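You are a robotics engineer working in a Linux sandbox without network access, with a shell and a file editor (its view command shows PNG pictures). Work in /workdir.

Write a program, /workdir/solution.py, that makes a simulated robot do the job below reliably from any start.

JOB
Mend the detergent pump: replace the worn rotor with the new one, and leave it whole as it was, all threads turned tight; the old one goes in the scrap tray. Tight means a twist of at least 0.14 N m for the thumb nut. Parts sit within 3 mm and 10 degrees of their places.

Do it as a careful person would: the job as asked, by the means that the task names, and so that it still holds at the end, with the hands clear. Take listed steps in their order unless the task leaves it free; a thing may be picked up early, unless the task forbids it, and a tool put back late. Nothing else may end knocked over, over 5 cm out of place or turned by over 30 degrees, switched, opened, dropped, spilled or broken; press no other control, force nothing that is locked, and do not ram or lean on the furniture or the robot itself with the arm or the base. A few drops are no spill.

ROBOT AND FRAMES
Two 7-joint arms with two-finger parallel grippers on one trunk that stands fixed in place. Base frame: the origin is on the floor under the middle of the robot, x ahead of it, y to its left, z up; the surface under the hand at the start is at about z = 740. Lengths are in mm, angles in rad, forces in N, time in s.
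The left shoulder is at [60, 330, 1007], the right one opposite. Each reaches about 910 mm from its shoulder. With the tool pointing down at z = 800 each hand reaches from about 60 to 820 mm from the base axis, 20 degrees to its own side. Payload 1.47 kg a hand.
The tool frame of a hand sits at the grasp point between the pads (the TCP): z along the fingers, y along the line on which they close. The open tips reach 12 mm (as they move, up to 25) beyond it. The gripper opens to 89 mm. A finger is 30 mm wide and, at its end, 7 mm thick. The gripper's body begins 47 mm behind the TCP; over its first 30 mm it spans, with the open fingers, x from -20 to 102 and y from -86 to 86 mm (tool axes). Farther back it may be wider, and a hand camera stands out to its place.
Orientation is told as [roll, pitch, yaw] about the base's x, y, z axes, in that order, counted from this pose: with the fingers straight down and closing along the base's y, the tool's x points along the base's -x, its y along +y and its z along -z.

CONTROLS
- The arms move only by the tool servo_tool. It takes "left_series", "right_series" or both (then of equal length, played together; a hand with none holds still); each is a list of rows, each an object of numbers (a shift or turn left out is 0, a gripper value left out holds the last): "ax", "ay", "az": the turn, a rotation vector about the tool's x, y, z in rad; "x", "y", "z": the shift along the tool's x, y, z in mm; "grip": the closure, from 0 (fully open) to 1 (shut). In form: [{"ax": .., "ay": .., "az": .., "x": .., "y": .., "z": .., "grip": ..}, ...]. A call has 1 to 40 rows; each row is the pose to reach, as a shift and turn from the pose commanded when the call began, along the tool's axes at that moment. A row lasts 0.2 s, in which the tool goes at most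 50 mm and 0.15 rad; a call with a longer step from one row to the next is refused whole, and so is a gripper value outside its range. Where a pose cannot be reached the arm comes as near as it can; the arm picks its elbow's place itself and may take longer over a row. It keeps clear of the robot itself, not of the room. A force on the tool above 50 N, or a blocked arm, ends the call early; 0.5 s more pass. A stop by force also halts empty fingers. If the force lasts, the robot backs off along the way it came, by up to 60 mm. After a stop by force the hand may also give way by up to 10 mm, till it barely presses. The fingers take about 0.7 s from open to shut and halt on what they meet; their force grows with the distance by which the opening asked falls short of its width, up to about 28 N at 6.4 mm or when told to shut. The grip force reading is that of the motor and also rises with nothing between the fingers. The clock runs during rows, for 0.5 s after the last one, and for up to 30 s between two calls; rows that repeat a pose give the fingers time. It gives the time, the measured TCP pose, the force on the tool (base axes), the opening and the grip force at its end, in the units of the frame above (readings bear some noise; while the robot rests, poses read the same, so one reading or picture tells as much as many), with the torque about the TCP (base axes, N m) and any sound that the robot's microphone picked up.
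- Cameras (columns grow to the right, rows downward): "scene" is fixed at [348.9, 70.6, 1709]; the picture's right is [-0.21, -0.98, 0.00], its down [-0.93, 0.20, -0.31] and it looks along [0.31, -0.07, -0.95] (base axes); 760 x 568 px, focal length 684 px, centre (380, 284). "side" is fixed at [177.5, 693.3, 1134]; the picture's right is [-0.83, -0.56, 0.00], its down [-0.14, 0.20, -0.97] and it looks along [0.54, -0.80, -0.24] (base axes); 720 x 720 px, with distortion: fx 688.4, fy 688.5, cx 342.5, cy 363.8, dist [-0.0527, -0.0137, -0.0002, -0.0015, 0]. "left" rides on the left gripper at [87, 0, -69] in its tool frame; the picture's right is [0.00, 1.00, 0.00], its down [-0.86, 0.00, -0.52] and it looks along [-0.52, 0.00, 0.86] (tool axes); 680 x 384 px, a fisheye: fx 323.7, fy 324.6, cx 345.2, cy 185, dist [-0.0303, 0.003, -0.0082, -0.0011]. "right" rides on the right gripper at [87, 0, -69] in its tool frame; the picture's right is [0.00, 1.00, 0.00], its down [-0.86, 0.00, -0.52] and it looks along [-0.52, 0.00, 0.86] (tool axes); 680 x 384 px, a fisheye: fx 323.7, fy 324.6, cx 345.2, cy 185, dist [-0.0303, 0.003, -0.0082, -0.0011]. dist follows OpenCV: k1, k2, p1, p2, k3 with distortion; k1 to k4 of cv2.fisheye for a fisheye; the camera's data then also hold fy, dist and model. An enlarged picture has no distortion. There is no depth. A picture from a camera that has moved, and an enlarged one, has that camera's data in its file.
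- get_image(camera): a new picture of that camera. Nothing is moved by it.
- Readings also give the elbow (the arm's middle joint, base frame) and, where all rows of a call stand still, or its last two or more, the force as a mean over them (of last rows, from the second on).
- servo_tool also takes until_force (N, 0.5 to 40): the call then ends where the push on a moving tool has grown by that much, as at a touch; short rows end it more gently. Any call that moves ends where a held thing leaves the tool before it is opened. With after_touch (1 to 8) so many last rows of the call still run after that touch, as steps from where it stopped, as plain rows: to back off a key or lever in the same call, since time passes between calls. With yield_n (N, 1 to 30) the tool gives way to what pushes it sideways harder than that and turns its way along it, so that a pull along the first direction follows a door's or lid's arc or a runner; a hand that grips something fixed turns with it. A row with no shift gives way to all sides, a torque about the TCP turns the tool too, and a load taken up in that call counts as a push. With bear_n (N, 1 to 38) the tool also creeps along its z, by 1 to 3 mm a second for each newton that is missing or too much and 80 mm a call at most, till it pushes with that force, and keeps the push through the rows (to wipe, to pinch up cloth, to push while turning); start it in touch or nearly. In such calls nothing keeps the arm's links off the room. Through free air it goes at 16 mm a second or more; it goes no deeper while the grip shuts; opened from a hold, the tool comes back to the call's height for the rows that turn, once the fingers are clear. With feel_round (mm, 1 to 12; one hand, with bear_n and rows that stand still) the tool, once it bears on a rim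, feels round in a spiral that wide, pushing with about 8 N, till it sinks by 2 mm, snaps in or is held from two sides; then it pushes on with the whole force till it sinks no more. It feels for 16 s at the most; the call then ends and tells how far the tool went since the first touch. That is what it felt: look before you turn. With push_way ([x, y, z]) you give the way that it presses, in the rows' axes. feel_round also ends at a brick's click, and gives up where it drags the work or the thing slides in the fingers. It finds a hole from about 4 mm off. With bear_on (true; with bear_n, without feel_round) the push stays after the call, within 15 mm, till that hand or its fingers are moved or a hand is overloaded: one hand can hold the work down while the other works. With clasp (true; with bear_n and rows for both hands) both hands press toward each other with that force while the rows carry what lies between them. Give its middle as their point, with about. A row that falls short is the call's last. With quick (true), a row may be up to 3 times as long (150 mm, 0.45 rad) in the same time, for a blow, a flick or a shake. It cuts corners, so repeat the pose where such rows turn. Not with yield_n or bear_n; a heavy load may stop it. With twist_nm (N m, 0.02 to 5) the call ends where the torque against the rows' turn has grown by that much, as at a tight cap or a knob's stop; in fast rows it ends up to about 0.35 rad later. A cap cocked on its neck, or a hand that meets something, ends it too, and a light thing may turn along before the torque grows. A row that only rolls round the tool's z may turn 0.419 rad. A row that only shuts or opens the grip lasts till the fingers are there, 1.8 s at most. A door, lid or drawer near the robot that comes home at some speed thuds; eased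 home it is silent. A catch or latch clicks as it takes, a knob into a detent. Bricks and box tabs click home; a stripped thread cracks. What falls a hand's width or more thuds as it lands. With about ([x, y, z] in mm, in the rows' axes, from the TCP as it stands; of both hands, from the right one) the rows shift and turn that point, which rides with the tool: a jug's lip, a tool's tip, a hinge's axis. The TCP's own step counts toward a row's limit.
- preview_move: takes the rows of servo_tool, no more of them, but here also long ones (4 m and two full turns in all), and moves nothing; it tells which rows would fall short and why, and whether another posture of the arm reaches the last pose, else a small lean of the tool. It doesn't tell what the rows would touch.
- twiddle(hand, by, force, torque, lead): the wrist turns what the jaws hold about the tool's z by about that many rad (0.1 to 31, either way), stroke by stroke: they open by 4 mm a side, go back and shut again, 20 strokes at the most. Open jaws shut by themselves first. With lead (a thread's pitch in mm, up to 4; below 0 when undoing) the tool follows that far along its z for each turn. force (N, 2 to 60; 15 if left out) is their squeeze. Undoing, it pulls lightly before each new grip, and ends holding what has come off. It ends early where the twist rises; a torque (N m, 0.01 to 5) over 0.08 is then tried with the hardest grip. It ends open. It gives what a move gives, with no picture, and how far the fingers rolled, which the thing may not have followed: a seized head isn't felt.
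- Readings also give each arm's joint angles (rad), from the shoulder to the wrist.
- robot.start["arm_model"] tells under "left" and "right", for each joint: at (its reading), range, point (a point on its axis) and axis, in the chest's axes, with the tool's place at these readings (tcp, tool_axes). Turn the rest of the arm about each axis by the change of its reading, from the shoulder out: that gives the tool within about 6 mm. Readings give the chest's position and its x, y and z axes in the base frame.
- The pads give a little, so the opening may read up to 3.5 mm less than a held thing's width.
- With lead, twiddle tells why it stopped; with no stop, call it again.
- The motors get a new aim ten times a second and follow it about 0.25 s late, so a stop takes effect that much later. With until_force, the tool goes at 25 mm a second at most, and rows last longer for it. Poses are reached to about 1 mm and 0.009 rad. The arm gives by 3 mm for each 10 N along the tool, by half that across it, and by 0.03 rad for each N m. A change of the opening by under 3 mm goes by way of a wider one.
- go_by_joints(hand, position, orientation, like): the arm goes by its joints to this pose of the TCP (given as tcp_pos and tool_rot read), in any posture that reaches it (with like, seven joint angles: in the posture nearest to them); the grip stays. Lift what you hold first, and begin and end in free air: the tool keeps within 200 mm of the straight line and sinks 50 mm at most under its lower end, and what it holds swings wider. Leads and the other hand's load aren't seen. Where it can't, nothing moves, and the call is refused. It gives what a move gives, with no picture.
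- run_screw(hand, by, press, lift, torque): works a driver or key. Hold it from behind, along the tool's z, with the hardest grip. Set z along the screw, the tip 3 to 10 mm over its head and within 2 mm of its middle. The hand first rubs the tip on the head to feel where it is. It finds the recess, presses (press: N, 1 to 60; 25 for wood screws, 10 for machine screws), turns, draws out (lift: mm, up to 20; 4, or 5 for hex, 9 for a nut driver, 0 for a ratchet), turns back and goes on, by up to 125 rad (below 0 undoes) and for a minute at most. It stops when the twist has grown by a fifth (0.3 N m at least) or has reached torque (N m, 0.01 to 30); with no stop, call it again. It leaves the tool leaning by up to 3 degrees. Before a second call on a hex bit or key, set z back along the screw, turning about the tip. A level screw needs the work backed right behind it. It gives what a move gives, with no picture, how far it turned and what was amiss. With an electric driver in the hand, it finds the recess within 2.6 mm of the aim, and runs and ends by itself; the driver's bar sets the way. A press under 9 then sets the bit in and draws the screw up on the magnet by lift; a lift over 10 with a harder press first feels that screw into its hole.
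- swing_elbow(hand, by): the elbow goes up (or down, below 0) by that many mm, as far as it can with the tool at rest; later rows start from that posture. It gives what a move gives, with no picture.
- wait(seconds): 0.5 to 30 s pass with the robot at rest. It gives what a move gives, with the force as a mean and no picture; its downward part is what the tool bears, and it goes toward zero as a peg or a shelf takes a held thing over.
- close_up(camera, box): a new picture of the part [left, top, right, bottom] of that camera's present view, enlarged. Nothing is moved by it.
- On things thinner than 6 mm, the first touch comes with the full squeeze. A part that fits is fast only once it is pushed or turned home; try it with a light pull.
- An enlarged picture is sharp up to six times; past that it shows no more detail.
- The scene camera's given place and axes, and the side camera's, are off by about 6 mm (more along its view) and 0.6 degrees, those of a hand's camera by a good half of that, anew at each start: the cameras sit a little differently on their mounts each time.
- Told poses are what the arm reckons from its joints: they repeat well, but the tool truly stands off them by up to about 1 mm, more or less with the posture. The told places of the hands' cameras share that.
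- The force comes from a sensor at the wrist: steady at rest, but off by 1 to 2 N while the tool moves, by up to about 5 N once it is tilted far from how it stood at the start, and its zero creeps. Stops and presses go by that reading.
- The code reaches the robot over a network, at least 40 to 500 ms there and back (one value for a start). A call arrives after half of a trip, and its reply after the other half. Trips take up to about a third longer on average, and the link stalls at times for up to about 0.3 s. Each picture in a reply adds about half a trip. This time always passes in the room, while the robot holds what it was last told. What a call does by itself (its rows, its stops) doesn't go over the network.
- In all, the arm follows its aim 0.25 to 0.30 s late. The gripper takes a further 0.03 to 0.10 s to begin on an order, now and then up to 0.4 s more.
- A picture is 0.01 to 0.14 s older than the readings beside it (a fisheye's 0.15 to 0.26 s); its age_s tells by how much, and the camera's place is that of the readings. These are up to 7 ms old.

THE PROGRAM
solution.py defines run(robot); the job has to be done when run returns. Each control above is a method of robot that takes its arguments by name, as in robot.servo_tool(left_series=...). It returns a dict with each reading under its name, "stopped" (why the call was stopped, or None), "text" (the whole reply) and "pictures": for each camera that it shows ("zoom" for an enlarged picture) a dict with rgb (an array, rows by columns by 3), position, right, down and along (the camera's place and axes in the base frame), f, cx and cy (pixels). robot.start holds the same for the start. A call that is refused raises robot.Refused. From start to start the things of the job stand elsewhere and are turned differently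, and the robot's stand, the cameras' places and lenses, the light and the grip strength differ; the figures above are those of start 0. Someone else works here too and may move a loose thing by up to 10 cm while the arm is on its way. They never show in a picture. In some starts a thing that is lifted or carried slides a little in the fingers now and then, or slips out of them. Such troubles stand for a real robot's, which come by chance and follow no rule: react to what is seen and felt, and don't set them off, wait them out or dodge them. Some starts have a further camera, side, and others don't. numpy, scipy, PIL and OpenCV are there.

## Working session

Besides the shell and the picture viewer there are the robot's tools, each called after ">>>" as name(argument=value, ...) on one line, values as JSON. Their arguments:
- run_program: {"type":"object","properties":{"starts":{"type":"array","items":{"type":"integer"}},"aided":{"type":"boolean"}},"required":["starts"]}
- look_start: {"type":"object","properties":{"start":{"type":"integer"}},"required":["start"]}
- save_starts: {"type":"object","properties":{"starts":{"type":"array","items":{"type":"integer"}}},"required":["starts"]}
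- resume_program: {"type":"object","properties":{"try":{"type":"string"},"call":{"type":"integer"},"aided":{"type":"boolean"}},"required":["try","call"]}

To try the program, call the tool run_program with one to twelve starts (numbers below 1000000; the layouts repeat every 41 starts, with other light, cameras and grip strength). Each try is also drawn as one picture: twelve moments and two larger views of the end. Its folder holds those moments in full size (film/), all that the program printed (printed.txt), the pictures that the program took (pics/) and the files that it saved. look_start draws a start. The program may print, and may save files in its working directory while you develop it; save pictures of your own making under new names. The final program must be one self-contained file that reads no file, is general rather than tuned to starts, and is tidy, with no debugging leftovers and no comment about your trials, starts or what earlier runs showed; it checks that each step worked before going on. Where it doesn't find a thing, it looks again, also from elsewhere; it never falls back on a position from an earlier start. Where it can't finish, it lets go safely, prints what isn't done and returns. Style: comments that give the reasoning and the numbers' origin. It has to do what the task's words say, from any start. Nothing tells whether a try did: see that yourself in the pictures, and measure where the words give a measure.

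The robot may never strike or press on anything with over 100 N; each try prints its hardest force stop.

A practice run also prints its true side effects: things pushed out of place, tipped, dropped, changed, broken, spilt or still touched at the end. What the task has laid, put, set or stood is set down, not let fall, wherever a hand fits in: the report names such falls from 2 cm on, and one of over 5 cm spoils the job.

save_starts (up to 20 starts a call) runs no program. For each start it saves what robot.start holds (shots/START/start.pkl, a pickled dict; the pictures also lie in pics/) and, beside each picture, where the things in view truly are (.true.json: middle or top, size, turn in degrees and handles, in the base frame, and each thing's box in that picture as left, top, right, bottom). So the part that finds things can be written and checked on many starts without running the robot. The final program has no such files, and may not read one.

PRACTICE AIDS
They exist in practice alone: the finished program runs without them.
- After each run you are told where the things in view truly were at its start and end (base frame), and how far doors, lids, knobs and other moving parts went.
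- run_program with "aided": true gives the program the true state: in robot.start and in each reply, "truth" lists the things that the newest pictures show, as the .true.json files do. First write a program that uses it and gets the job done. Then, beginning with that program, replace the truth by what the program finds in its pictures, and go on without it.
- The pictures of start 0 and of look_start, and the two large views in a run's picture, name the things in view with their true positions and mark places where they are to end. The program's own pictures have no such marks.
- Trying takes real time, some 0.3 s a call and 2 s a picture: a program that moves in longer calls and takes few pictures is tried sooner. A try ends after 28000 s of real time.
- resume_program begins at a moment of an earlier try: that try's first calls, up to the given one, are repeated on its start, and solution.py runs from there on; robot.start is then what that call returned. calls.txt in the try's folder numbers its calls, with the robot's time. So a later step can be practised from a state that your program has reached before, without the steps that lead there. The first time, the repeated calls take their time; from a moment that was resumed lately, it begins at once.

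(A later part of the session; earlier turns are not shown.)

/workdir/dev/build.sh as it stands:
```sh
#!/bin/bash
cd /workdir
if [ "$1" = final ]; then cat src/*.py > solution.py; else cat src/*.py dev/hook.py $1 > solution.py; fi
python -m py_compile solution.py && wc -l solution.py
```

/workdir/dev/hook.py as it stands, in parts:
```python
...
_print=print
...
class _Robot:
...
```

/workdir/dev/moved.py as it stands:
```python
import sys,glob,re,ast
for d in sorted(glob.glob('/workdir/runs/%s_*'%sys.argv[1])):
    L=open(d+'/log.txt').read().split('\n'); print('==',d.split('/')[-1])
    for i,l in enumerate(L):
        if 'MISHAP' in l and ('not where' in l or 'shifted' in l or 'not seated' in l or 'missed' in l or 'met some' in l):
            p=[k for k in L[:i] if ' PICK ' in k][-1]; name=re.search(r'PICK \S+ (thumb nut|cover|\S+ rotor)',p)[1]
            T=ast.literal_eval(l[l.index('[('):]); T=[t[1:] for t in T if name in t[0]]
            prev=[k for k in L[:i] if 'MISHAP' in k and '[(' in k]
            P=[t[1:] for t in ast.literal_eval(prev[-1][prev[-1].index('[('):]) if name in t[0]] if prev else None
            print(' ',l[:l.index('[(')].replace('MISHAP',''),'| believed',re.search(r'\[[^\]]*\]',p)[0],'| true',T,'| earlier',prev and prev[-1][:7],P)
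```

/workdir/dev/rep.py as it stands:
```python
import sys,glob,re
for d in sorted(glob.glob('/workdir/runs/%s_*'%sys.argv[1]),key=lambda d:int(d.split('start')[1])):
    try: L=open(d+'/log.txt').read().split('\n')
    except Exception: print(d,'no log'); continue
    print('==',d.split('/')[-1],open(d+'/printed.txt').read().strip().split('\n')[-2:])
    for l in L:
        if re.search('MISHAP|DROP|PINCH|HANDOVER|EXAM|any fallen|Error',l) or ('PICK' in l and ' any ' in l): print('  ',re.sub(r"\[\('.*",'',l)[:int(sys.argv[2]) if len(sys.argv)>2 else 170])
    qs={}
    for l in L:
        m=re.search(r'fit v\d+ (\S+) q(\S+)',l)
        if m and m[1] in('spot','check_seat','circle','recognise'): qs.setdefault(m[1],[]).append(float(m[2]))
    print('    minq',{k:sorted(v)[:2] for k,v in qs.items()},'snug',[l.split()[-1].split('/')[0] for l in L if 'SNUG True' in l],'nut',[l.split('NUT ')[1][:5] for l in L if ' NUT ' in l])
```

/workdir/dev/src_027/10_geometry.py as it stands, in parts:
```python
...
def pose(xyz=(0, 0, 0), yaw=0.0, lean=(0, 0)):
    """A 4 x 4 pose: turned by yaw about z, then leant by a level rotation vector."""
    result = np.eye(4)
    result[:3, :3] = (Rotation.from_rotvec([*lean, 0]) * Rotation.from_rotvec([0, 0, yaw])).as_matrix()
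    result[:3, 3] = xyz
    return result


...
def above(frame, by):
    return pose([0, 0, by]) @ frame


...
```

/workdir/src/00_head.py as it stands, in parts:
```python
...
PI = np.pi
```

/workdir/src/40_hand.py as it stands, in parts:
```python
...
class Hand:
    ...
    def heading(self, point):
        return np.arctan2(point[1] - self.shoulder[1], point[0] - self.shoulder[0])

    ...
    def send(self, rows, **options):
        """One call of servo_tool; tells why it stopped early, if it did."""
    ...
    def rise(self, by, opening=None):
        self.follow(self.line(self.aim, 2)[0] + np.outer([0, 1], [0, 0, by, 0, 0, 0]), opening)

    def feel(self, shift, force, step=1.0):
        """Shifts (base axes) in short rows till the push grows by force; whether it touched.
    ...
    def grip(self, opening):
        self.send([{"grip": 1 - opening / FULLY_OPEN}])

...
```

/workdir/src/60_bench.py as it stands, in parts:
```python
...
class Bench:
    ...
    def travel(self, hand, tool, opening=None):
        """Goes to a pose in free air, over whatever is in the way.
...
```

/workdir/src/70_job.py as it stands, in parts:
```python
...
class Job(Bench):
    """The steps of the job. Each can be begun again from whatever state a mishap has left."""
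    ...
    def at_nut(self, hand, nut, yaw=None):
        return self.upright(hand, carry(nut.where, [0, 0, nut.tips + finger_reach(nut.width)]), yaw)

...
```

```bash
cd /workdir; python dev/rep.py 030 | grep -v '^==' | cut -c1-230; python dev/moved.py 030 | grep -v '^=='; ls runs | tail -3; wc -l solution.py
```

```text
    minq {'circle': [0.81, 0.85], 'recognise': [0.68, 0.92], 'spot': [0.72, 0.91], 'check_seat': [0.78, 0.98]} snug ['0.23', '0.28'] nut ['61.98', '62.50', '67.32', '61.77', '67.92', '61.41']
    451.2 c226 MISHAP the thumb nut slipped out of the fingers 
    462.7 c237 EXAM e032 thumb nut [663.85 201.29 739.5 ] False False
    481.5 c253 EXAM e034 thumb nut [574.15 192.25 739.5 ] [578.2 186.9 750.9] y46.2 t89.9 | T [572.0, 192.0] z736.0 y-134.0 t90
    481.5 c253 PICK left thumb nut any fallen [578.2 186.9 750.9] y46.2 t89.9 (array([563.37, 201.04, 769.85,   2.63,  -0.41,  -0.43]), 45.2, 'slant -0.97')
    537.9 c282 EXAM e037 thumb nut [552.02 212.53 739.5 ] [552.9 205.5 745.8] y37.7 t52.7 | T [552.0, 212.0] z733.0 y-155.0 t54
    537.9 c282 PICK left thumb nut any fallen [552.9 205.5 745.8] y37.7 t52.7 (array([549.23, 223.37, 769.85,   1.99,  -0.59,  -0.12]), 45.2, 'slant -0.32')
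    minq {'circle': [0.79, 0.82], 'recognise': [0.92, 0.97], 'spot': [0.8, 0.94], 'check_seat': [0.68, 0.96]} snug ['0.34', '0.25'] nut ['62.51', '61.29', '67.77', '61.65', '67.78', '61.81']
    minq {'circle': [0.83, 0.84], 'recognise': [0.96, 0.99], 'spot': [0.81, 0.88], 'check_seat': [0.77, 0.95]} snug ['0.28', '0.25'] nut ['61.99', '61.76', '67.97', '61.98', '67.97', '61.86']
    minq {'circle': [0.84, 0.84], 'recognise': [0.92, 0.97], 'spot': [0.79, 0.81], 'check_seat': [0.79, 0.93]} snug ['0.33', '0.25'] nut ['62.63', '62.05', '68.18', '61.83', '68.04', '62.41']
    316.2 c152 MISHAP the cover is not where it was 
    minq {'circle': [0.8, 0.82], 'recognise': [0.06, 0.1], 'spot': [0.03, 0.8], 'check_seat': [0.77, 0.99]} snug ['0.33', '0.24'] nut ['61.70', '62.10', '67.89', '62.49', '67.82', '61.80']
    292.7 c140 PICK right new rotor any  [ 743.1 -172.1  739.9] y169.6 t0.0 (array([ 743.12, -172.06,  779.  ,    2.73,   -0.  ,   -0.  ]), 40, 'slant 0.00')
    minq {'circle': [0.82, 0.83], 'recognise': [0.84, 0.93], 'spot': [0.79, 0.92], 'check_seat': [0.74, 0.96]} snug ['0.31', '0.32'] nut ['61.69', '61.42', '68.61', '62.58', '68.06', '62.84']
    minq {'circle': [0.84, 0.86], 'recognise': [0.95, 0.97], 'spot': [0.72, 0.76], 'check_seat': [0.83, 0.95]} snug ['0.33', '0.35'] nut ['61.56', '61.91', '67.42', '61.77', '67.81', '62.08']
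    299.3 c138 MISHAP the new rotor is not where it was 
    minq {'circle': [0.84, 0.86], 'recognise': [0.87, 0.94], 'spot': [0.0, 0.65], 'check_seat': [0.75, 0.94]} snug ['0.36', '0.25'] nut ['62.45', '61.77', '68.77', '61.65', '68.81', '62.08']
    minq {'circle': [0.84, 0.84], 'recognise': [0.92, 0.98], 'spot': [0.74, 0.82], 'check_seat': [0.85, 0.97]} snug ['0.25', '0.33'] nut ['61.83', '62.45', '67.85', '61.75', '67.84', '61.59']
    284.1 c139 PICK right new rotor any  [ 700.9 -183.   740.1] y154.3 t0.0 (array([ 700.92, -183.04,  779.2 ,    2.47,   -0.  ,   -0.  ]), 40, 'slant 0.00')
    minq {'circle': [0.71, 0.76], 'recognise': [0.74, 0.88], 'spot': [0.76, 0.89], 'check_seat': [0.65, 0.9]} snug ['0.32', '0.32'] nut ['61.69', '62.57', '68.54', '62.21', '68.35', '61.84']
    minq {'circle': [0.78, 0.8], 'recognise': [0.96, 0.99], 'spot': [0.74, 0.94], 'check_seat': [0.74, 0.96]} snug ['0.30', '0.35'] nut ['62.33', '61.37', '67.66', '61.64', '67.91', '61.94']
    331.9 c139 PICK right new rotor any  [ 759.4 -145.3  739.8] y39.4 t0.0 (array([ 757.88, -146.59,  778.8 ,    3.57,    0.06,   -0.08]), 40, 'slant 0.10')
    minq {'circle': [0.79, 0.79], 'recognise': [0.91, 0.96], 'spot': [0.68, 0.93], 'check_seat': [0.75, 0.96]} snug ['0.35', '0.36'] nut ['61.90', '61.67', '67.87', '61.74', '67.76', '61.31']
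   316.2 c152  the cover is not where it was  | believed [440.2  68.1 739.2] | true [([421.0, 147.0, 751.0], -99.0, 0)] | earlier [] None
   299.3 c138  the new rotor is not where it was  | believed [569.4 352.1 739. ] | true [([620.0, 349.0, 753.0], -41.0, 0)] | earlier [] None
030_start183
030_start205
030_start206
1926 solution.py
```

```bash
cd /workdir && cat dev/x4.py; tail -4 runs/028_start138/calls.txt | cut -c1-200; grep -h SNUG runs/028_start138/log.txt | cut -c1-250; grep -v '   \. ' runs/028_start138/log.txt | tail -4 | cut -c1-200;  tail -6 runs/028_start138/log.txt | cut -c1-200
```

```text
def run(robot):
    robot.start["pictures"]={k:robot.get_image(camera=k)["pictures"][k] for k in ("left","right","scene")}
    robot=_Robot(robot); j=Job(robot); h=j.hands[1]
    _print(h.splay,j.hands[0].splay,h.tool[:3,3])
    j.park(h); j.park(j.hands[0]); j.overhead.look()
294 597.3 s servo_tool
295 597.4 s close_up
296 602.2 s servo_tool
297 603.4 s go_by_joints
 486.9 c239 SNUG True zero 0.0 j7 0.709 0.19/20.4 0.27/20.4 0.21/20.4
 594.7 c292 SNUG True zero 0.0 j7 1.185 0.09/20.4 0.32/20.4 0.22/20.4
 597.3 c295 NUT 61.95 | T [670.0, 62.0] z802.0 y70.0 t0
 597.3 c295 STEP withdraw []
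 603.4 c297 GO left [-0.274, -0.668, -0.201, 2.457, -0.131, 1.344, 0.138]
 603.4 c297 PRINT The pump is mended.
 597.3 c295   fit v041 measure_nut q0.30 [670.5  62.3 807. ] y0.0 t0.0 moved [ 0.13 -0.14 -0.95]
 597.3 c295 NUT 61.95 | T [670.0, 62.0] z802.0 y70.0 t0
 597.3 c295 STEP withdraw []
 602.2 c296    . l 18  [309.4, 480.0, 1020.5] j [-0.   -0.72 -0.4   2.45 -0.27  1.38  0.28] w 30.4 F [-0.1, -0.5, -0.7] M [0.07, -0.02, 0.0]  
 603.4 c297 GO left [-0.274, -0.668, -0.201, 2.457, -0.131, 1.344, 0.138]
 603.4 c297 PRINT The pump is mended.
```

```bash
cd /workdir && cat > dev/x5.py <<'E'
def run(robot):
    robot.start["pictures"]={k:robot.get_image(camera=k)["pictures"][k] for k in ("left","right","scene")}
    raw=robot; robot=_Robot(robot); j=Job(robot); h=j.hands[0]; j.level=740; j.pump=pose([670,110,740],PI/2)
    def true(y):
        t=[t for t in raw.get_image(camera='left')['truth'] if t['name']=='thumb nut' and 'centre' in t]
        return min(t,key=lambda t:abs(t['centre'][1]-y))['yaw']
    for y,way in ((158,1),(62,-1)):
        nut=j.nuts[0]; nut.where=pose([670,y,802])
        j.travel(h,above(j.at_nut(h,nut,h.heading([670,y])+PI),30),32)
        h.feel([0,0,-30],5,step=2)
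        for limit in (0.10,0.14,0.18,0.22,0.26,0.30):
            h.grip(0); before=true(y); z=h.moment[2]; w=h.wrist
            st=h.send([{'az':way*0.004*(i+1)} for i in range(40)],twist_nm=limit)
            m=h.moment[2]-z
            _print('nut',y,'way',way,'limit',limit,'stopped',(st or 'no')[:70],'moment %.2f'%m,'wrist %.3f'%(h.wrist-w),'true yaw',before,'->',true(y))
            h.grip(30)
        h.rise(40)
E
dev/build.sh dev/x5.py
```

```text
1943 solution.py
```

>>> resume_program(try="028_start138", call=297, aided=true)

```text
start 138: the program ran to its end; ended at 692 s after 69 calls; force stops 0; side effects: none; picture: runs/031_start138/film.png
truly, at the start (base frame, mm): new rotor middle [744.0, -174.0, 753.0], turned -10.0 degrees; pump cover middle [670.0, 110.0, 809.0], turned -90.0 degrees; thumb nut middle [670.0, 158.0, 810.0], turned -90.0 degrees; thumb nut middle [670.0, 62.0, 810.0], turned -90.0 degrees; worn rotor middle [670.0, 110.0, 799.0], turned -90.0 degrees; scrap tray top [789.0, 31.0, 744.0], turned 80.0 degrees
truly, at the end (base frame, mm): new rotor middle [670.0, 110.0, 799.0], turned -90.0 degrees; pump cover middle [671.0, 110.0, 809.0], turned -90.0 degrees; thumb nut middle [670.0, 158.0, 810.0], turned 47.0 degrees; thumb nut middle [670.0, 62.0, 810.0], turned 76.0 degrees; worn rotor middle [787.0, 31.0, 756.0], turned -23.0 degrees; scrap tray top [789.0, 31.0, 744.0], turned 80.0 degrees; scrap tray middle [789.0, 31.0, 754.0], turned 80.0 degrees; leaflet middle [1038.0, 82.0, 873.0], turned -85.0 degrees
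nut 158 way 1 limit 0.1 stopped stopped in row 5 (left hand): the torque grew by the amount asked; the moment -0.13 wrist -0.005 true yaw 49.0 -> 49.0
nut 158 way 1 limit 0.14 stopped stopped in row 7 (left hand): the torque grew by the amount asked; the moment -0.03 wrist -0.013 true yaw 49.0 -> 49.0
nut 158 way 1 limit 0.18 stopped stopped in row 5 (left hand): the torque grew by the amount asked; the moment -0.10 wrist -0.007 true yaw 49.0 -> 49.0
nut 158 way 1 limit 0.22 stopped stopped in row 8 (left hand): the torque grew by the amount asked; the moment -0.02 wrist -0.015 true yaw 49.0 -> 48.0
nut 158 way 1 limit 0.26 stopped stopped in row 9 (left hand): the torque grew by the amount asked; the moment -0.10 wrist -0.023 true yaw 48.0 -> 48.0
nut 158 way 1 limit 0.3 stopped stopped in row 10 (left hand): the torque grew by the amount asked; th moment 0.09 wrist -0.022 true yaw 48.0 -> 47.0
nut 62 way -1 limit 0.1 stopped stopped in row 4 (left hand): the torque grew by the amount asked; the moment 0.03 wrist 0.001 true yaw 70.0 -> 71.0
nut 62 way -1 limit 0.14 stopped stopped in row 4 (left hand): the torque grew by the amount asked; the moment -0.02 wrist 0.002 true yaw 71.0 -> 71.0
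nut 62 way -1 limit 0.18 stopped stopped in row 4 (left hand): the torque grew by the amount asked; the moment 0.06 wrist 0.004 true yaw 71.0 -> 71.0
nut 62 way -1 limit 0.22 stopped stopped in row 9 (left hand): the torque grew by the amount asked; the moment 0.09 wrist 0.019 true yaw 71.0 -> 71.0
nut 62 way -1 limit 0.26 stopped stopped in row 8 (left hand): the torque grew by the amount asked; the moment 0.06 wrist 0.016 true yaw 71.0 -> 72.0
nut 62 way -1 limit 0.3 stopped no moment -0.19 wrist 0.137 true yaw 72.0 -> 76.0
```

```bash
cd /workdir && cp -r src dev/src_030 && dev/build.sh final && grep -n -i -E 'open\(|pickle|truth|debug|TODO|trial|earlier run|start [0-9]|imwrite|\.save' solution.py; grep -n 'print(' solution.py; awk 'length>120' solution.py | wc -l; grep -n '#' solution.py | grep -v -- '-----' | sed 's/^\([0-9]*\): *\(.*\)#/\1 #/' | cut -c1-130 | head -120
```

```text
1822 solution.py
691:            print(f"the {self.side} arm keeps its posture")
1527:                print(f"{mishap}; trying again")
1815:        print("The pump is mended.")
1817:        print(f"Stopped: {why}. Not done: " + "; ".join(step[0] for step in steps) + ".")
1822:            print(f"The hands could not be cleared: {why}.")
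0
129 # In logarithms a colour step is the same in light and shade and under any colour cast.
130 # The 12 grey levels keep the grain of black things from growing into edges.
143 # A tint weighs the logarithms of red, green and blue so that the thing's usual edge counts about 1.
145 # in shade little of its colour is left
148 # shows on the red tray as well as on the table
149 # the cover makes the table a little darker and bluer
219 # The sizes below were measured in enlarged pictures. Each thing's origin is under its middle.
220 # The pump's x runs through its studs, and these heights count from the table.
224 # where a nut rests on its stud before the thread takes it
226 # M6
253 # Ten points along each of the cover's four sides, and the way out from each.
258 # The cream tube shows through the housing's rim. The body's glossy sides give no steady edge.
262 # Body, feet, hoses, housing, posts and studs.
270 # The leaflet is an A3 sheet that leans back along its x; its origin is at its lower edge.
289 # The gripper's body as the task gives it, the camera that stands out of it, and the wrist.
328 # Against its own colour an edge doesn't show, be the other solid before or behind it.
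333 # The black fingers spoil an edge from behind as well.
417 # A seventh unknown swells the outline evenly: blur does that, and it must not pass for nearness.
428 # Cauchy's loss, so that a point that took a shadow or a glint for its edge pulls little.
447 # The places on the table where things may be, 2 mm apart, as far as the arms reach.
456 # Most of what lies 350 to 850 mm ahead of the robot is bare table.
461 # Each limit is about half of what the thing shows; the floor's tiles stay under 0.55 red.
504 # the tool's axes with the fingers straight down
506 # beyond these the camera, or the wrist, meets the table
507 # the last joint ends at 3.05 rad either way
529 # the commanded pose, from which rows count
533 # the part in the fingers, and its pose in the tool's frame
534 # whether that part is held just anyhow
544 # the upper arm, or the wrist bent back
546 # of the elbow, outward
589 # Poses are reached to about 1 mm, and under load the arm gives by several more.
592 # After a stop or a push the commanded pose is best taken from the reading. Else the reading,
593 # which scatters by half a millimetre, only trims what is believed.
595 # the thinnest hold, on the cover's plate, is 4 mm
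644 # The wrist itself tells on which side of that line the tool is wound.
757 # how it looks when it may not be over the table
758 # the room that it takes; it is gripped by the last solid
759 # of its patch in a colour map, least and most
760 # across the grip; the fingertips' height over its foot
761 # the height of its widest part
762 # the others look the same only half a turn on
767 # its last known pose
768 # whether it is still believed to be there
769 # its place on the pump, while it is fitted
770 # whether it may lie other than upright on the table
771 # looks that didn't show it since it was last gripped
798 # All through its bulk it must show its colour, from every side.
811 # The flat cover lies about level; the others may lie anyhow.
870 # The tips stay just over the cross arm, so they also stay out of the housing.
876 # The tips end 2.5 mm over the foot, so the pads cover all of the knurled rim.
882 # It is gripped by its knob, with the tips 3 mm over the plate.
885 # Over the blue pump the plate is lighter than what lies round it, over the table darker.
900 # the table, as the task gives it, till it is measured
1006 # The hand stops short of what it can't reach, and well before the leaflet.
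1038 # The real pump scores about 0.9, a printed one under 0.5.
1089 # The scene camera may be 25 mm out, so first a look from well above. Bare table scores 0.15.
1101 # Seen only from above, a camera that sits high can't be told from a pump that stands low;
1102 # a touch on the knob tells.
1110 # Its shape looks the same half a turn on, but for the black hoses.
1134 # The cover has too little colour to make a patch, so its outline is tried all around.
1135 # That misses it where it lies askew; but it doesn't roll, so it is most likely where it fell.
1140 # At a flat angle the room beyond the table would pass for things on it.
1154 # A nut looks much the same upside down, but then it would hover, or be sunk in the table.
1159 # The cover may have dropped back over the studs, where its edges are lost among the pump's.
1201 # On the pump a part doesn't stand out as a patch, so the pump is always searched early.
1259 # On the pump there is room by design, for fingers that open 8 mm to each side.
1270 # When it is set down, the part must touch the table about as soon as the fingers do.
1319 # Best is a deep and narrow pinch from straight above, by a hand whose camera is known.
1322 # A rotor on its head is taken by the ends of its arms, to be tipped over about them.
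1348 # the camera on top
1368 # A fallen part has just been measured from all sides, and so has the cover on the pump.
1378 # From the grip up to where the tips are 6 mm over the part.
1392 # It may have been moved since the last look. Between the fingers it lies in shade.
1406 # the fingers centre it between them
1428 # It has slid along the pads, or swung between them.
1458 # Spots toward the robot come first: they keep the hand away from the leaflet.
1471 # The tool is turned well aside from the shoulder's line. Pitched along it, the wrist would
1472 # pass through its straight posture; and what was taken from the wrong end lies better so.
1486 # what is only pinched may have swung down
1497 # up to there it rights itself
1505 # of each step; a slip uses up one, and finding the part again may take more
1506 # The nuts must take 0.14 N m. The wrist reads a twist to about 0.05 N m, and the fingers slip round
1507 # the nut at about 0.45 N m, so the aim lies between.
1516 # the rotor's seat
1525 # The last two come of fitting a shape to a picture that shows too little of it.
1620 # The thread is about six turns long, which takes seven strokes; twice that allows for slipping.
1711 # The shaft is square, so the new rotor must go on turned just as this one was.
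1718 # The pose is worked out twice: to get a look at the tray, and then from what that look showed.
1728 # the tray's wall stands 24 mm over its floor
1816 # whatever the cause, the hands have to let go
```

>>> run_program(starts=[20,21,22,23,24,25,26,27,28,29])

```text
start 20: the program ran to its end; ended at 561 s after 271 calls; force stops 0; side effects: none; picture: runs/032_start20/film.png
truly, at the start (base frame, mm): new rotor middle [521.0, 89.0, 753.0], turned 7.0 degrees; pump cover middle [570.0, 210.0, 809.0], turned -90.0 degrees; thumb nut middle [570.0, 258.0, 810.0], turned -90.0 degrees; thumb nut middle [570.0, 162.0, 810.0], turned -90.0 degrees; worn rotor middle [570.0, 210.0, 799.0], turned -90.0 degrees; scrap tray top [540.0, -54.0, 744.0], turned -128.0 degrees; scrap tray middle [540.0, -54.0, 754.0], turned -128.0 degrees
truly, at the end (base frame, mm): new rotor middle [570.0, 210.0, 799.0], turned 90.0 degrees; pump cover middle [570.0, 210.0, 809.0], turned -90.0 degrees; thumb nut middle [570.0, 258.0, 810.0], turned 177.0 degrees; thumb nut middle [570.0, 162.0, 810.0], turned 17.0 degrees; worn rotor middle [541.0, -53.0, 756.0], turned -128.0 degrees; scrap tray top [540.0, -54.0, 744.0], turned -128.0 degrees
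The pump is mended.

start 21: the program ran to its end; ended at 558 s after 285 calls; force stops 0; side effects: none; picture: runs/032_start21/film.png
truly, at the start (base frame, mm): new rotor middle [662.0, -32.0, 753.0], turned -60.0 degrees; pump cover middle [620.0, 160.0, 809.0], turned -90.0 degrees; thumb nut middle [620.0, 208.0, 810.0], turned -90.0 degrees; thumb nut middle [620.0, 112.0, 810.0], turned -90.0 degrees; worn rotor middle [620.0, 160.0, 799.0], turned -90.0 degrees; scrap tray top [556.0, -94.0, 744.0], turned 9.0 degrees; scrap tray middle [556.0, -94.0, 754.0], turned 9.0 degrees
truly, at the end (base frame, mm): new rotor middle [620.0, 160.0, 799.0], turned -90.0 degrees; pump cover middle [620.0, 160.0, 809.0], turned -90.0 degrees; thumb nut middle [620.0, 208.0, 810.0], turned 12.0 degrees; thumb nut middle [620.0, 112.0, 810.0], turned 12.0 degrees; worn rotor middle [557.0, -93.0, 756.0], turned -130.0 degrees; scrap tray top [556.0, -94.0, 744.0], turned 9.0 degrees
The pump is mended.

start 22: the program ran to its end; ended at 612 s after 317 calls; force stops 0; side effects: none; picture: runs/032_start22/film.png
truly, at the start (base frame, mm): new rotor middle [704.0, 20.0, 753.0], turned 29.0 degrees; pump cover middle [670.0, 160.0, 809.0], turned -90.0 degrees; thumb nut middle [670.0, 208.0, 810.0], turned -90.0 degrees; thumb nut middle [670.0, 112.0, 810.0], turned -90.0 degrees; worn rotor middle [670.0, 160.0, 799.0], turned -90.0 degrees; scrap tray top [847.0, -126.0, 744.0], turned -103.0 degrees
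truly, at the end (base frame, mm): new rotor middle [670.0, 160.0, 799.0], turned 90.0 degrees; pump cover middle [670.0, 159.0, 809.0], turned -90.0 degrees; thumb nut middle [670.0, 208.0, 810.0], turned 54.0 degrees; thumb nut middle [670.0, 112.0, 810.0], turned 65.0 degrees; worn rotor middle [837.0, -130.0, 756.0], turned -167.0 degrees; scrap tray top [847.0, -126.0, 744.0], turned -103.0 degrees
The pump is mended.

start 23: the program ran to its end; ended at 581 s after 285 calls; force stops 0; side effects: none; picture: runs/032_start23/film.png
truly, at the start (base frame, mm): new rotor middle [717.0, 114.0, 753.0], turned -124.0 degrees; pump cover middle [570.0, 210.0, 809.0], turned -90.0 degrees; thumb nut middle [570.0, 258.0, 810.0], turned -90.0 degrees; thumb nut middle [570.0, 162.0, 810.0], turned -90.0 degrees; worn rotor middle [570.0, 210.0, 799.0], turned -90.0 degrees; scrap tray top [613.0, -59.0, 744.0], turned 168.0 degrees; scrap tray middle [613.0, -59.0, 754.0], turned 168.0 degrees
truly, at the end (base frame, mm): new rotor middle [570.0, 210.0, 799.0], turned -90.0 degrees; pump cover middle [570.0, 209.0, 809.0], turned -90.0 degrees; thumb nut middle [570.0, 258.0, 810.0], turned 148.0 degrees; thumb nut middle [570.0, 162.0, 810.0], turned 1.0 degrees; worn rotor middle [615.0, -59.0, 756.0], turned -125.0 degrees; scrap tray top [613.0, -59.0, 744.0], turned 168.0 degrees
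The pump is mended.

start 24: the program ran to its end; ended at 582 s after 296 calls; force stops 0; side effects: none; picture: runs/032_start24/film.png
truly, at the start (base frame, mm): new rotor middle [786.0, 114.0, 753.0], turned -74.0 degrees; pump cover middle [670.0, 160.0, 809.0], turned -90.0 degrees; thumb nut middle [670.0, 208.0, 810.0], turned -90.0 degrees; thumb nut middle [670.0, 112.0, 810.0], turned -90.0 degrees; worn rotor middle [670.0, 160.0, 799.0], turned -90.0 degrees; scrap tray top [738.0, -205.0, 744.0], turned -104.0 degrees; scrap tray middle [738.0, -205.0, 754.0], turned -104.0 degrees
truly, at the end (base frame, mm): new rotor middle [670.0, 160.0, 799.0], turned -90.0 degrees; pump cover middle [670.0, 159.0, 809.0], turned -90.0 degrees; thumb nut middle [670.0, 208.0, 810.0], turned 49.0 degrees; thumb nut middle [670.0, 112.0, 810.0], turned 25.0 degrees; worn rotor middle [740.0, -201.0, 756.0], turned -34.0 degrees; scrap tray top [738.0, -205.0, 744.0], turned -104.0 degrees
The pump is mended.

start 25: the program ran to its end; ended at 618 s after 296 calls; force stops 0; side effects: none; picture: runs/032_start25/film.png
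truly, at the start (base frame, mm): new rotor middle [738.0, -30.0, 753.0], turned -169.0 degrees; pump cover middle [670.0, 110.0, 809.0], turned -90.0 degrees; thumb nut middle [670.0, 158.0, 810.0], turned -90.0 degrees; thumb nut middle [670.0, 62.0, 810.0], turned -90.0 degrees; worn rotor middle [670.0, 110.0, 799.0], turned -90.0 degrees; scrap tray top [733.0, -135.0, 744.0], turned -177.0 degrees
truly, at the end (base frame, mm): new rotor middle [670.0, 110.0, 799.0], turned 90.0 degrees; pump cover middle [670.0, 109.0, 809.0], turned -90.0 degrees; thumb nut middle [670.0, 158.0, 810.0], turned 54.0 degrees; thumb nut middle [670.0, 62.0, 810.0], turned 73.0 degrees; worn rotor middle [733.0, -133.0, 756.0], turned -33.0 degrees; scrap tray top [734.0, -135.0, 744.0], turned -177.0 degrees
The pump is mended.

start 26: the program ran to its end; ended at 548 s after 274 calls; force stops 0; side effects: none; picture: runs/032_start26/film.png
truly, at the start (base frame, mm): new rotor middle [663.0, 156.0, 753.0], turned 45.0 degrees; pump cover middle [570.0, 210.0, 809.0], turned -90.0 degrees; thumb nut middle [570.0, 258.0, 810.0], turned -90.0 degrees; thumb nut middle [570.0, 162.0, 810.0], turned -90.0 degrees; worn rotor middle [570.0, 210.0, 799.0], turned -90.0 degrees; scrap tray top [623.0, -14.0, 744.0], turned -37.0 degrees; scrap tray middle [623.0, -14.0, 754.0], turned -37.0 degrees
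truly, at the end (base frame, mm): new rotor middle [570.0, 210.0, 799.0], turned 89.0 degrees; pump cover middle [570.0, 209.0, 809.0], turned -90.0 degrees; thumb nut middle [570.0, 258.0, 810.0], turned 165.0 degrees; thumb nut middle [570.0, 162.0, 810.0], turned 11.0 degrees; worn rotor middle [624.0, -14.0, 756.0], turned -121.0 degrees; scrap tray top [623.0, -14.0, 744.0], turned -37.0 degrees
The pump is mended.

start 27: the program ran to its end; ended at 690 s after 299 calls; force stops 0; side effects: none; picture: runs/032_start27/film.png
truly, at the start (base frame, mm): new rotor middle [663.0, -30.0, 753.0], turned -169.0 degrees; pump cover middle [670.0, 110.0, 809.0], turned -90.0 degrees; thumb nut middle [670.0, 158.0, 810.0], turned -90.0 degrees; thumb nut middle [670.0, 62.0, 810.0], turned -90.0 degrees; worn rotor middle [670.0, 110.0, 799.0], turned -90.0 degrees; scrap tray top [736.0, -131.0, 744.0], turned 85.0 degrees
truly, at the end (base frame, mm): new rotor middle [670.0, 110.0, 799.0], turned -90.0 degrees; pump cover middle [671.0, 109.0, 809.0], turned -90.0 degrees; thumb nut middle [670.0, 158.0, 810.0], turned 50.0 degrees; thumb nut middle [670.0, 62.0, 810.0], turned 73.0 degrees; worn rotor middle [735.0, -128.0, 756.0], turned -33.0 degrees; scrap tray top [737.0, -131.0, 744.0], turned 85.0 degrees
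the thumb nut slipped out of the fingers; trying again
the left arm was stopped: stopped in row 1 (left hand): the held thing left the tool; the commanded pose is now the measured one; trying again
The pump is mended.

start 28: the program ran to its end; ended at 543 s after 276 calls; force stops 0; side effects: none; picture: runs/032_start28/film.png
truly, at the start (base frame, mm): new rotor middle [475.0, 103.0, 753.0], turned -118.0 degrees; pump cover middle [570.0, 210.0, 809.0], turned -90.0 degrees; thumb nut middle [570.0, 258.0, 810.0], turned -90.0 degrees; thumb nut middle [570.0, 162.0, 810.0], turned -90.0 degrees; worn rotor middle [570.0, 210.0, 799.0], turned -90.0 degrees; scrap tray top [587.0, -75.0, 744.0], turned -128.0 degrees; scrap tray middle [587.0, -75.0, 754.0], turned -128.0 degrees
truly, at the end (base frame, mm): new rotor middle [570.0, 210.0, 799.0], turned -90.0 degrees; pump cover middle [570.0, 209.0, 809.0], turned -90.0 degrees; thumb nut middle [570.0, 258.0, 810.0], turned 164.0 degrees; thumb nut middle [570.0, 162.0, 810.0], turned -173.0 degrees; worn rotor middle [588.0, -74.0, 756.0], turned -127.0 degrees; scrap tray top [587.0, -75.0, 744.0], turned -128.0 degrees
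The pump is mended.

start 29: the program ran to its end; ended at 638 s after 298 calls; force stops 0; side effects: none; picture: runs/032_start29/film.png
truly, at the start (base frame, mm): new rotor middle [693.0, -77.0, 753.0], turned 38.0 degrees; pump cover middle [670.0, 110.0, 809.0], turned -90.0 degrees; thumb nut middle [670.0, 158.0, 810.0], turned -90.0 degrees; thumb nut middle [670.0, 62.0, 810.0], turned -90.0 degrees; worn rotor middle [670.0, 110.0, 799.0], turned -90.0 degrees; scrap tray top [660.0, -250.0, 744.0], turned -102.0 degrees; scrap tray middle [660.0, -250.0, 754.0], turned -102.0 degrees; leaflet middle [947.0, 232.0, 873.0], turned -83.0 degrees
truly, at the end (base frame, mm): new rotor middle [670.0, 110.0, 799.0], turned 90.0 degrees; pump cover middle [670.0, 110.0, 809.0], turned -90.0 degrees; thumb nut middle [670.0, 158.0, 810.0], turned 58.0 degrees; thumb nut middle [670.0, 62.0, 810.0], turned 70.0 degrees; worn rotor middle [656.0, -247.0, 756.0], turned -43.0 degrees; scrap tray top [660.0, -250.0, 744.0], turned -102.0 degrees
The pump is mended.
```

```bash
cd /workdir; cmp solution.py runs/032_start27/solution.py && echo same-file; ls runs/032_start27/film | tail -4; python - <<'E'
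import cv2,glob,numpy as np
ims=[]
for s in range(20,30):
    im=cv2.imread(f'/workdir/runs/032_start{s}/film.png')[600:,52:588]
    im=cv2.resize(im,(400,299),interpolation=cv2.INTER_AREA); cv2.putText(im,str(s),(6,290),0,0.9,(255,255,255),2); ims.append(im)
ims+=[ims[0]*0]*2
cv2.imwrite('/workdir/out/ends.png',np.vstack([np.hstack(ims[i:i+4]) for i in (0,4,8)]))
E
```

```text
same-file
08_368s.png
09_457s.png
10_632s.png
11_690s.png
```

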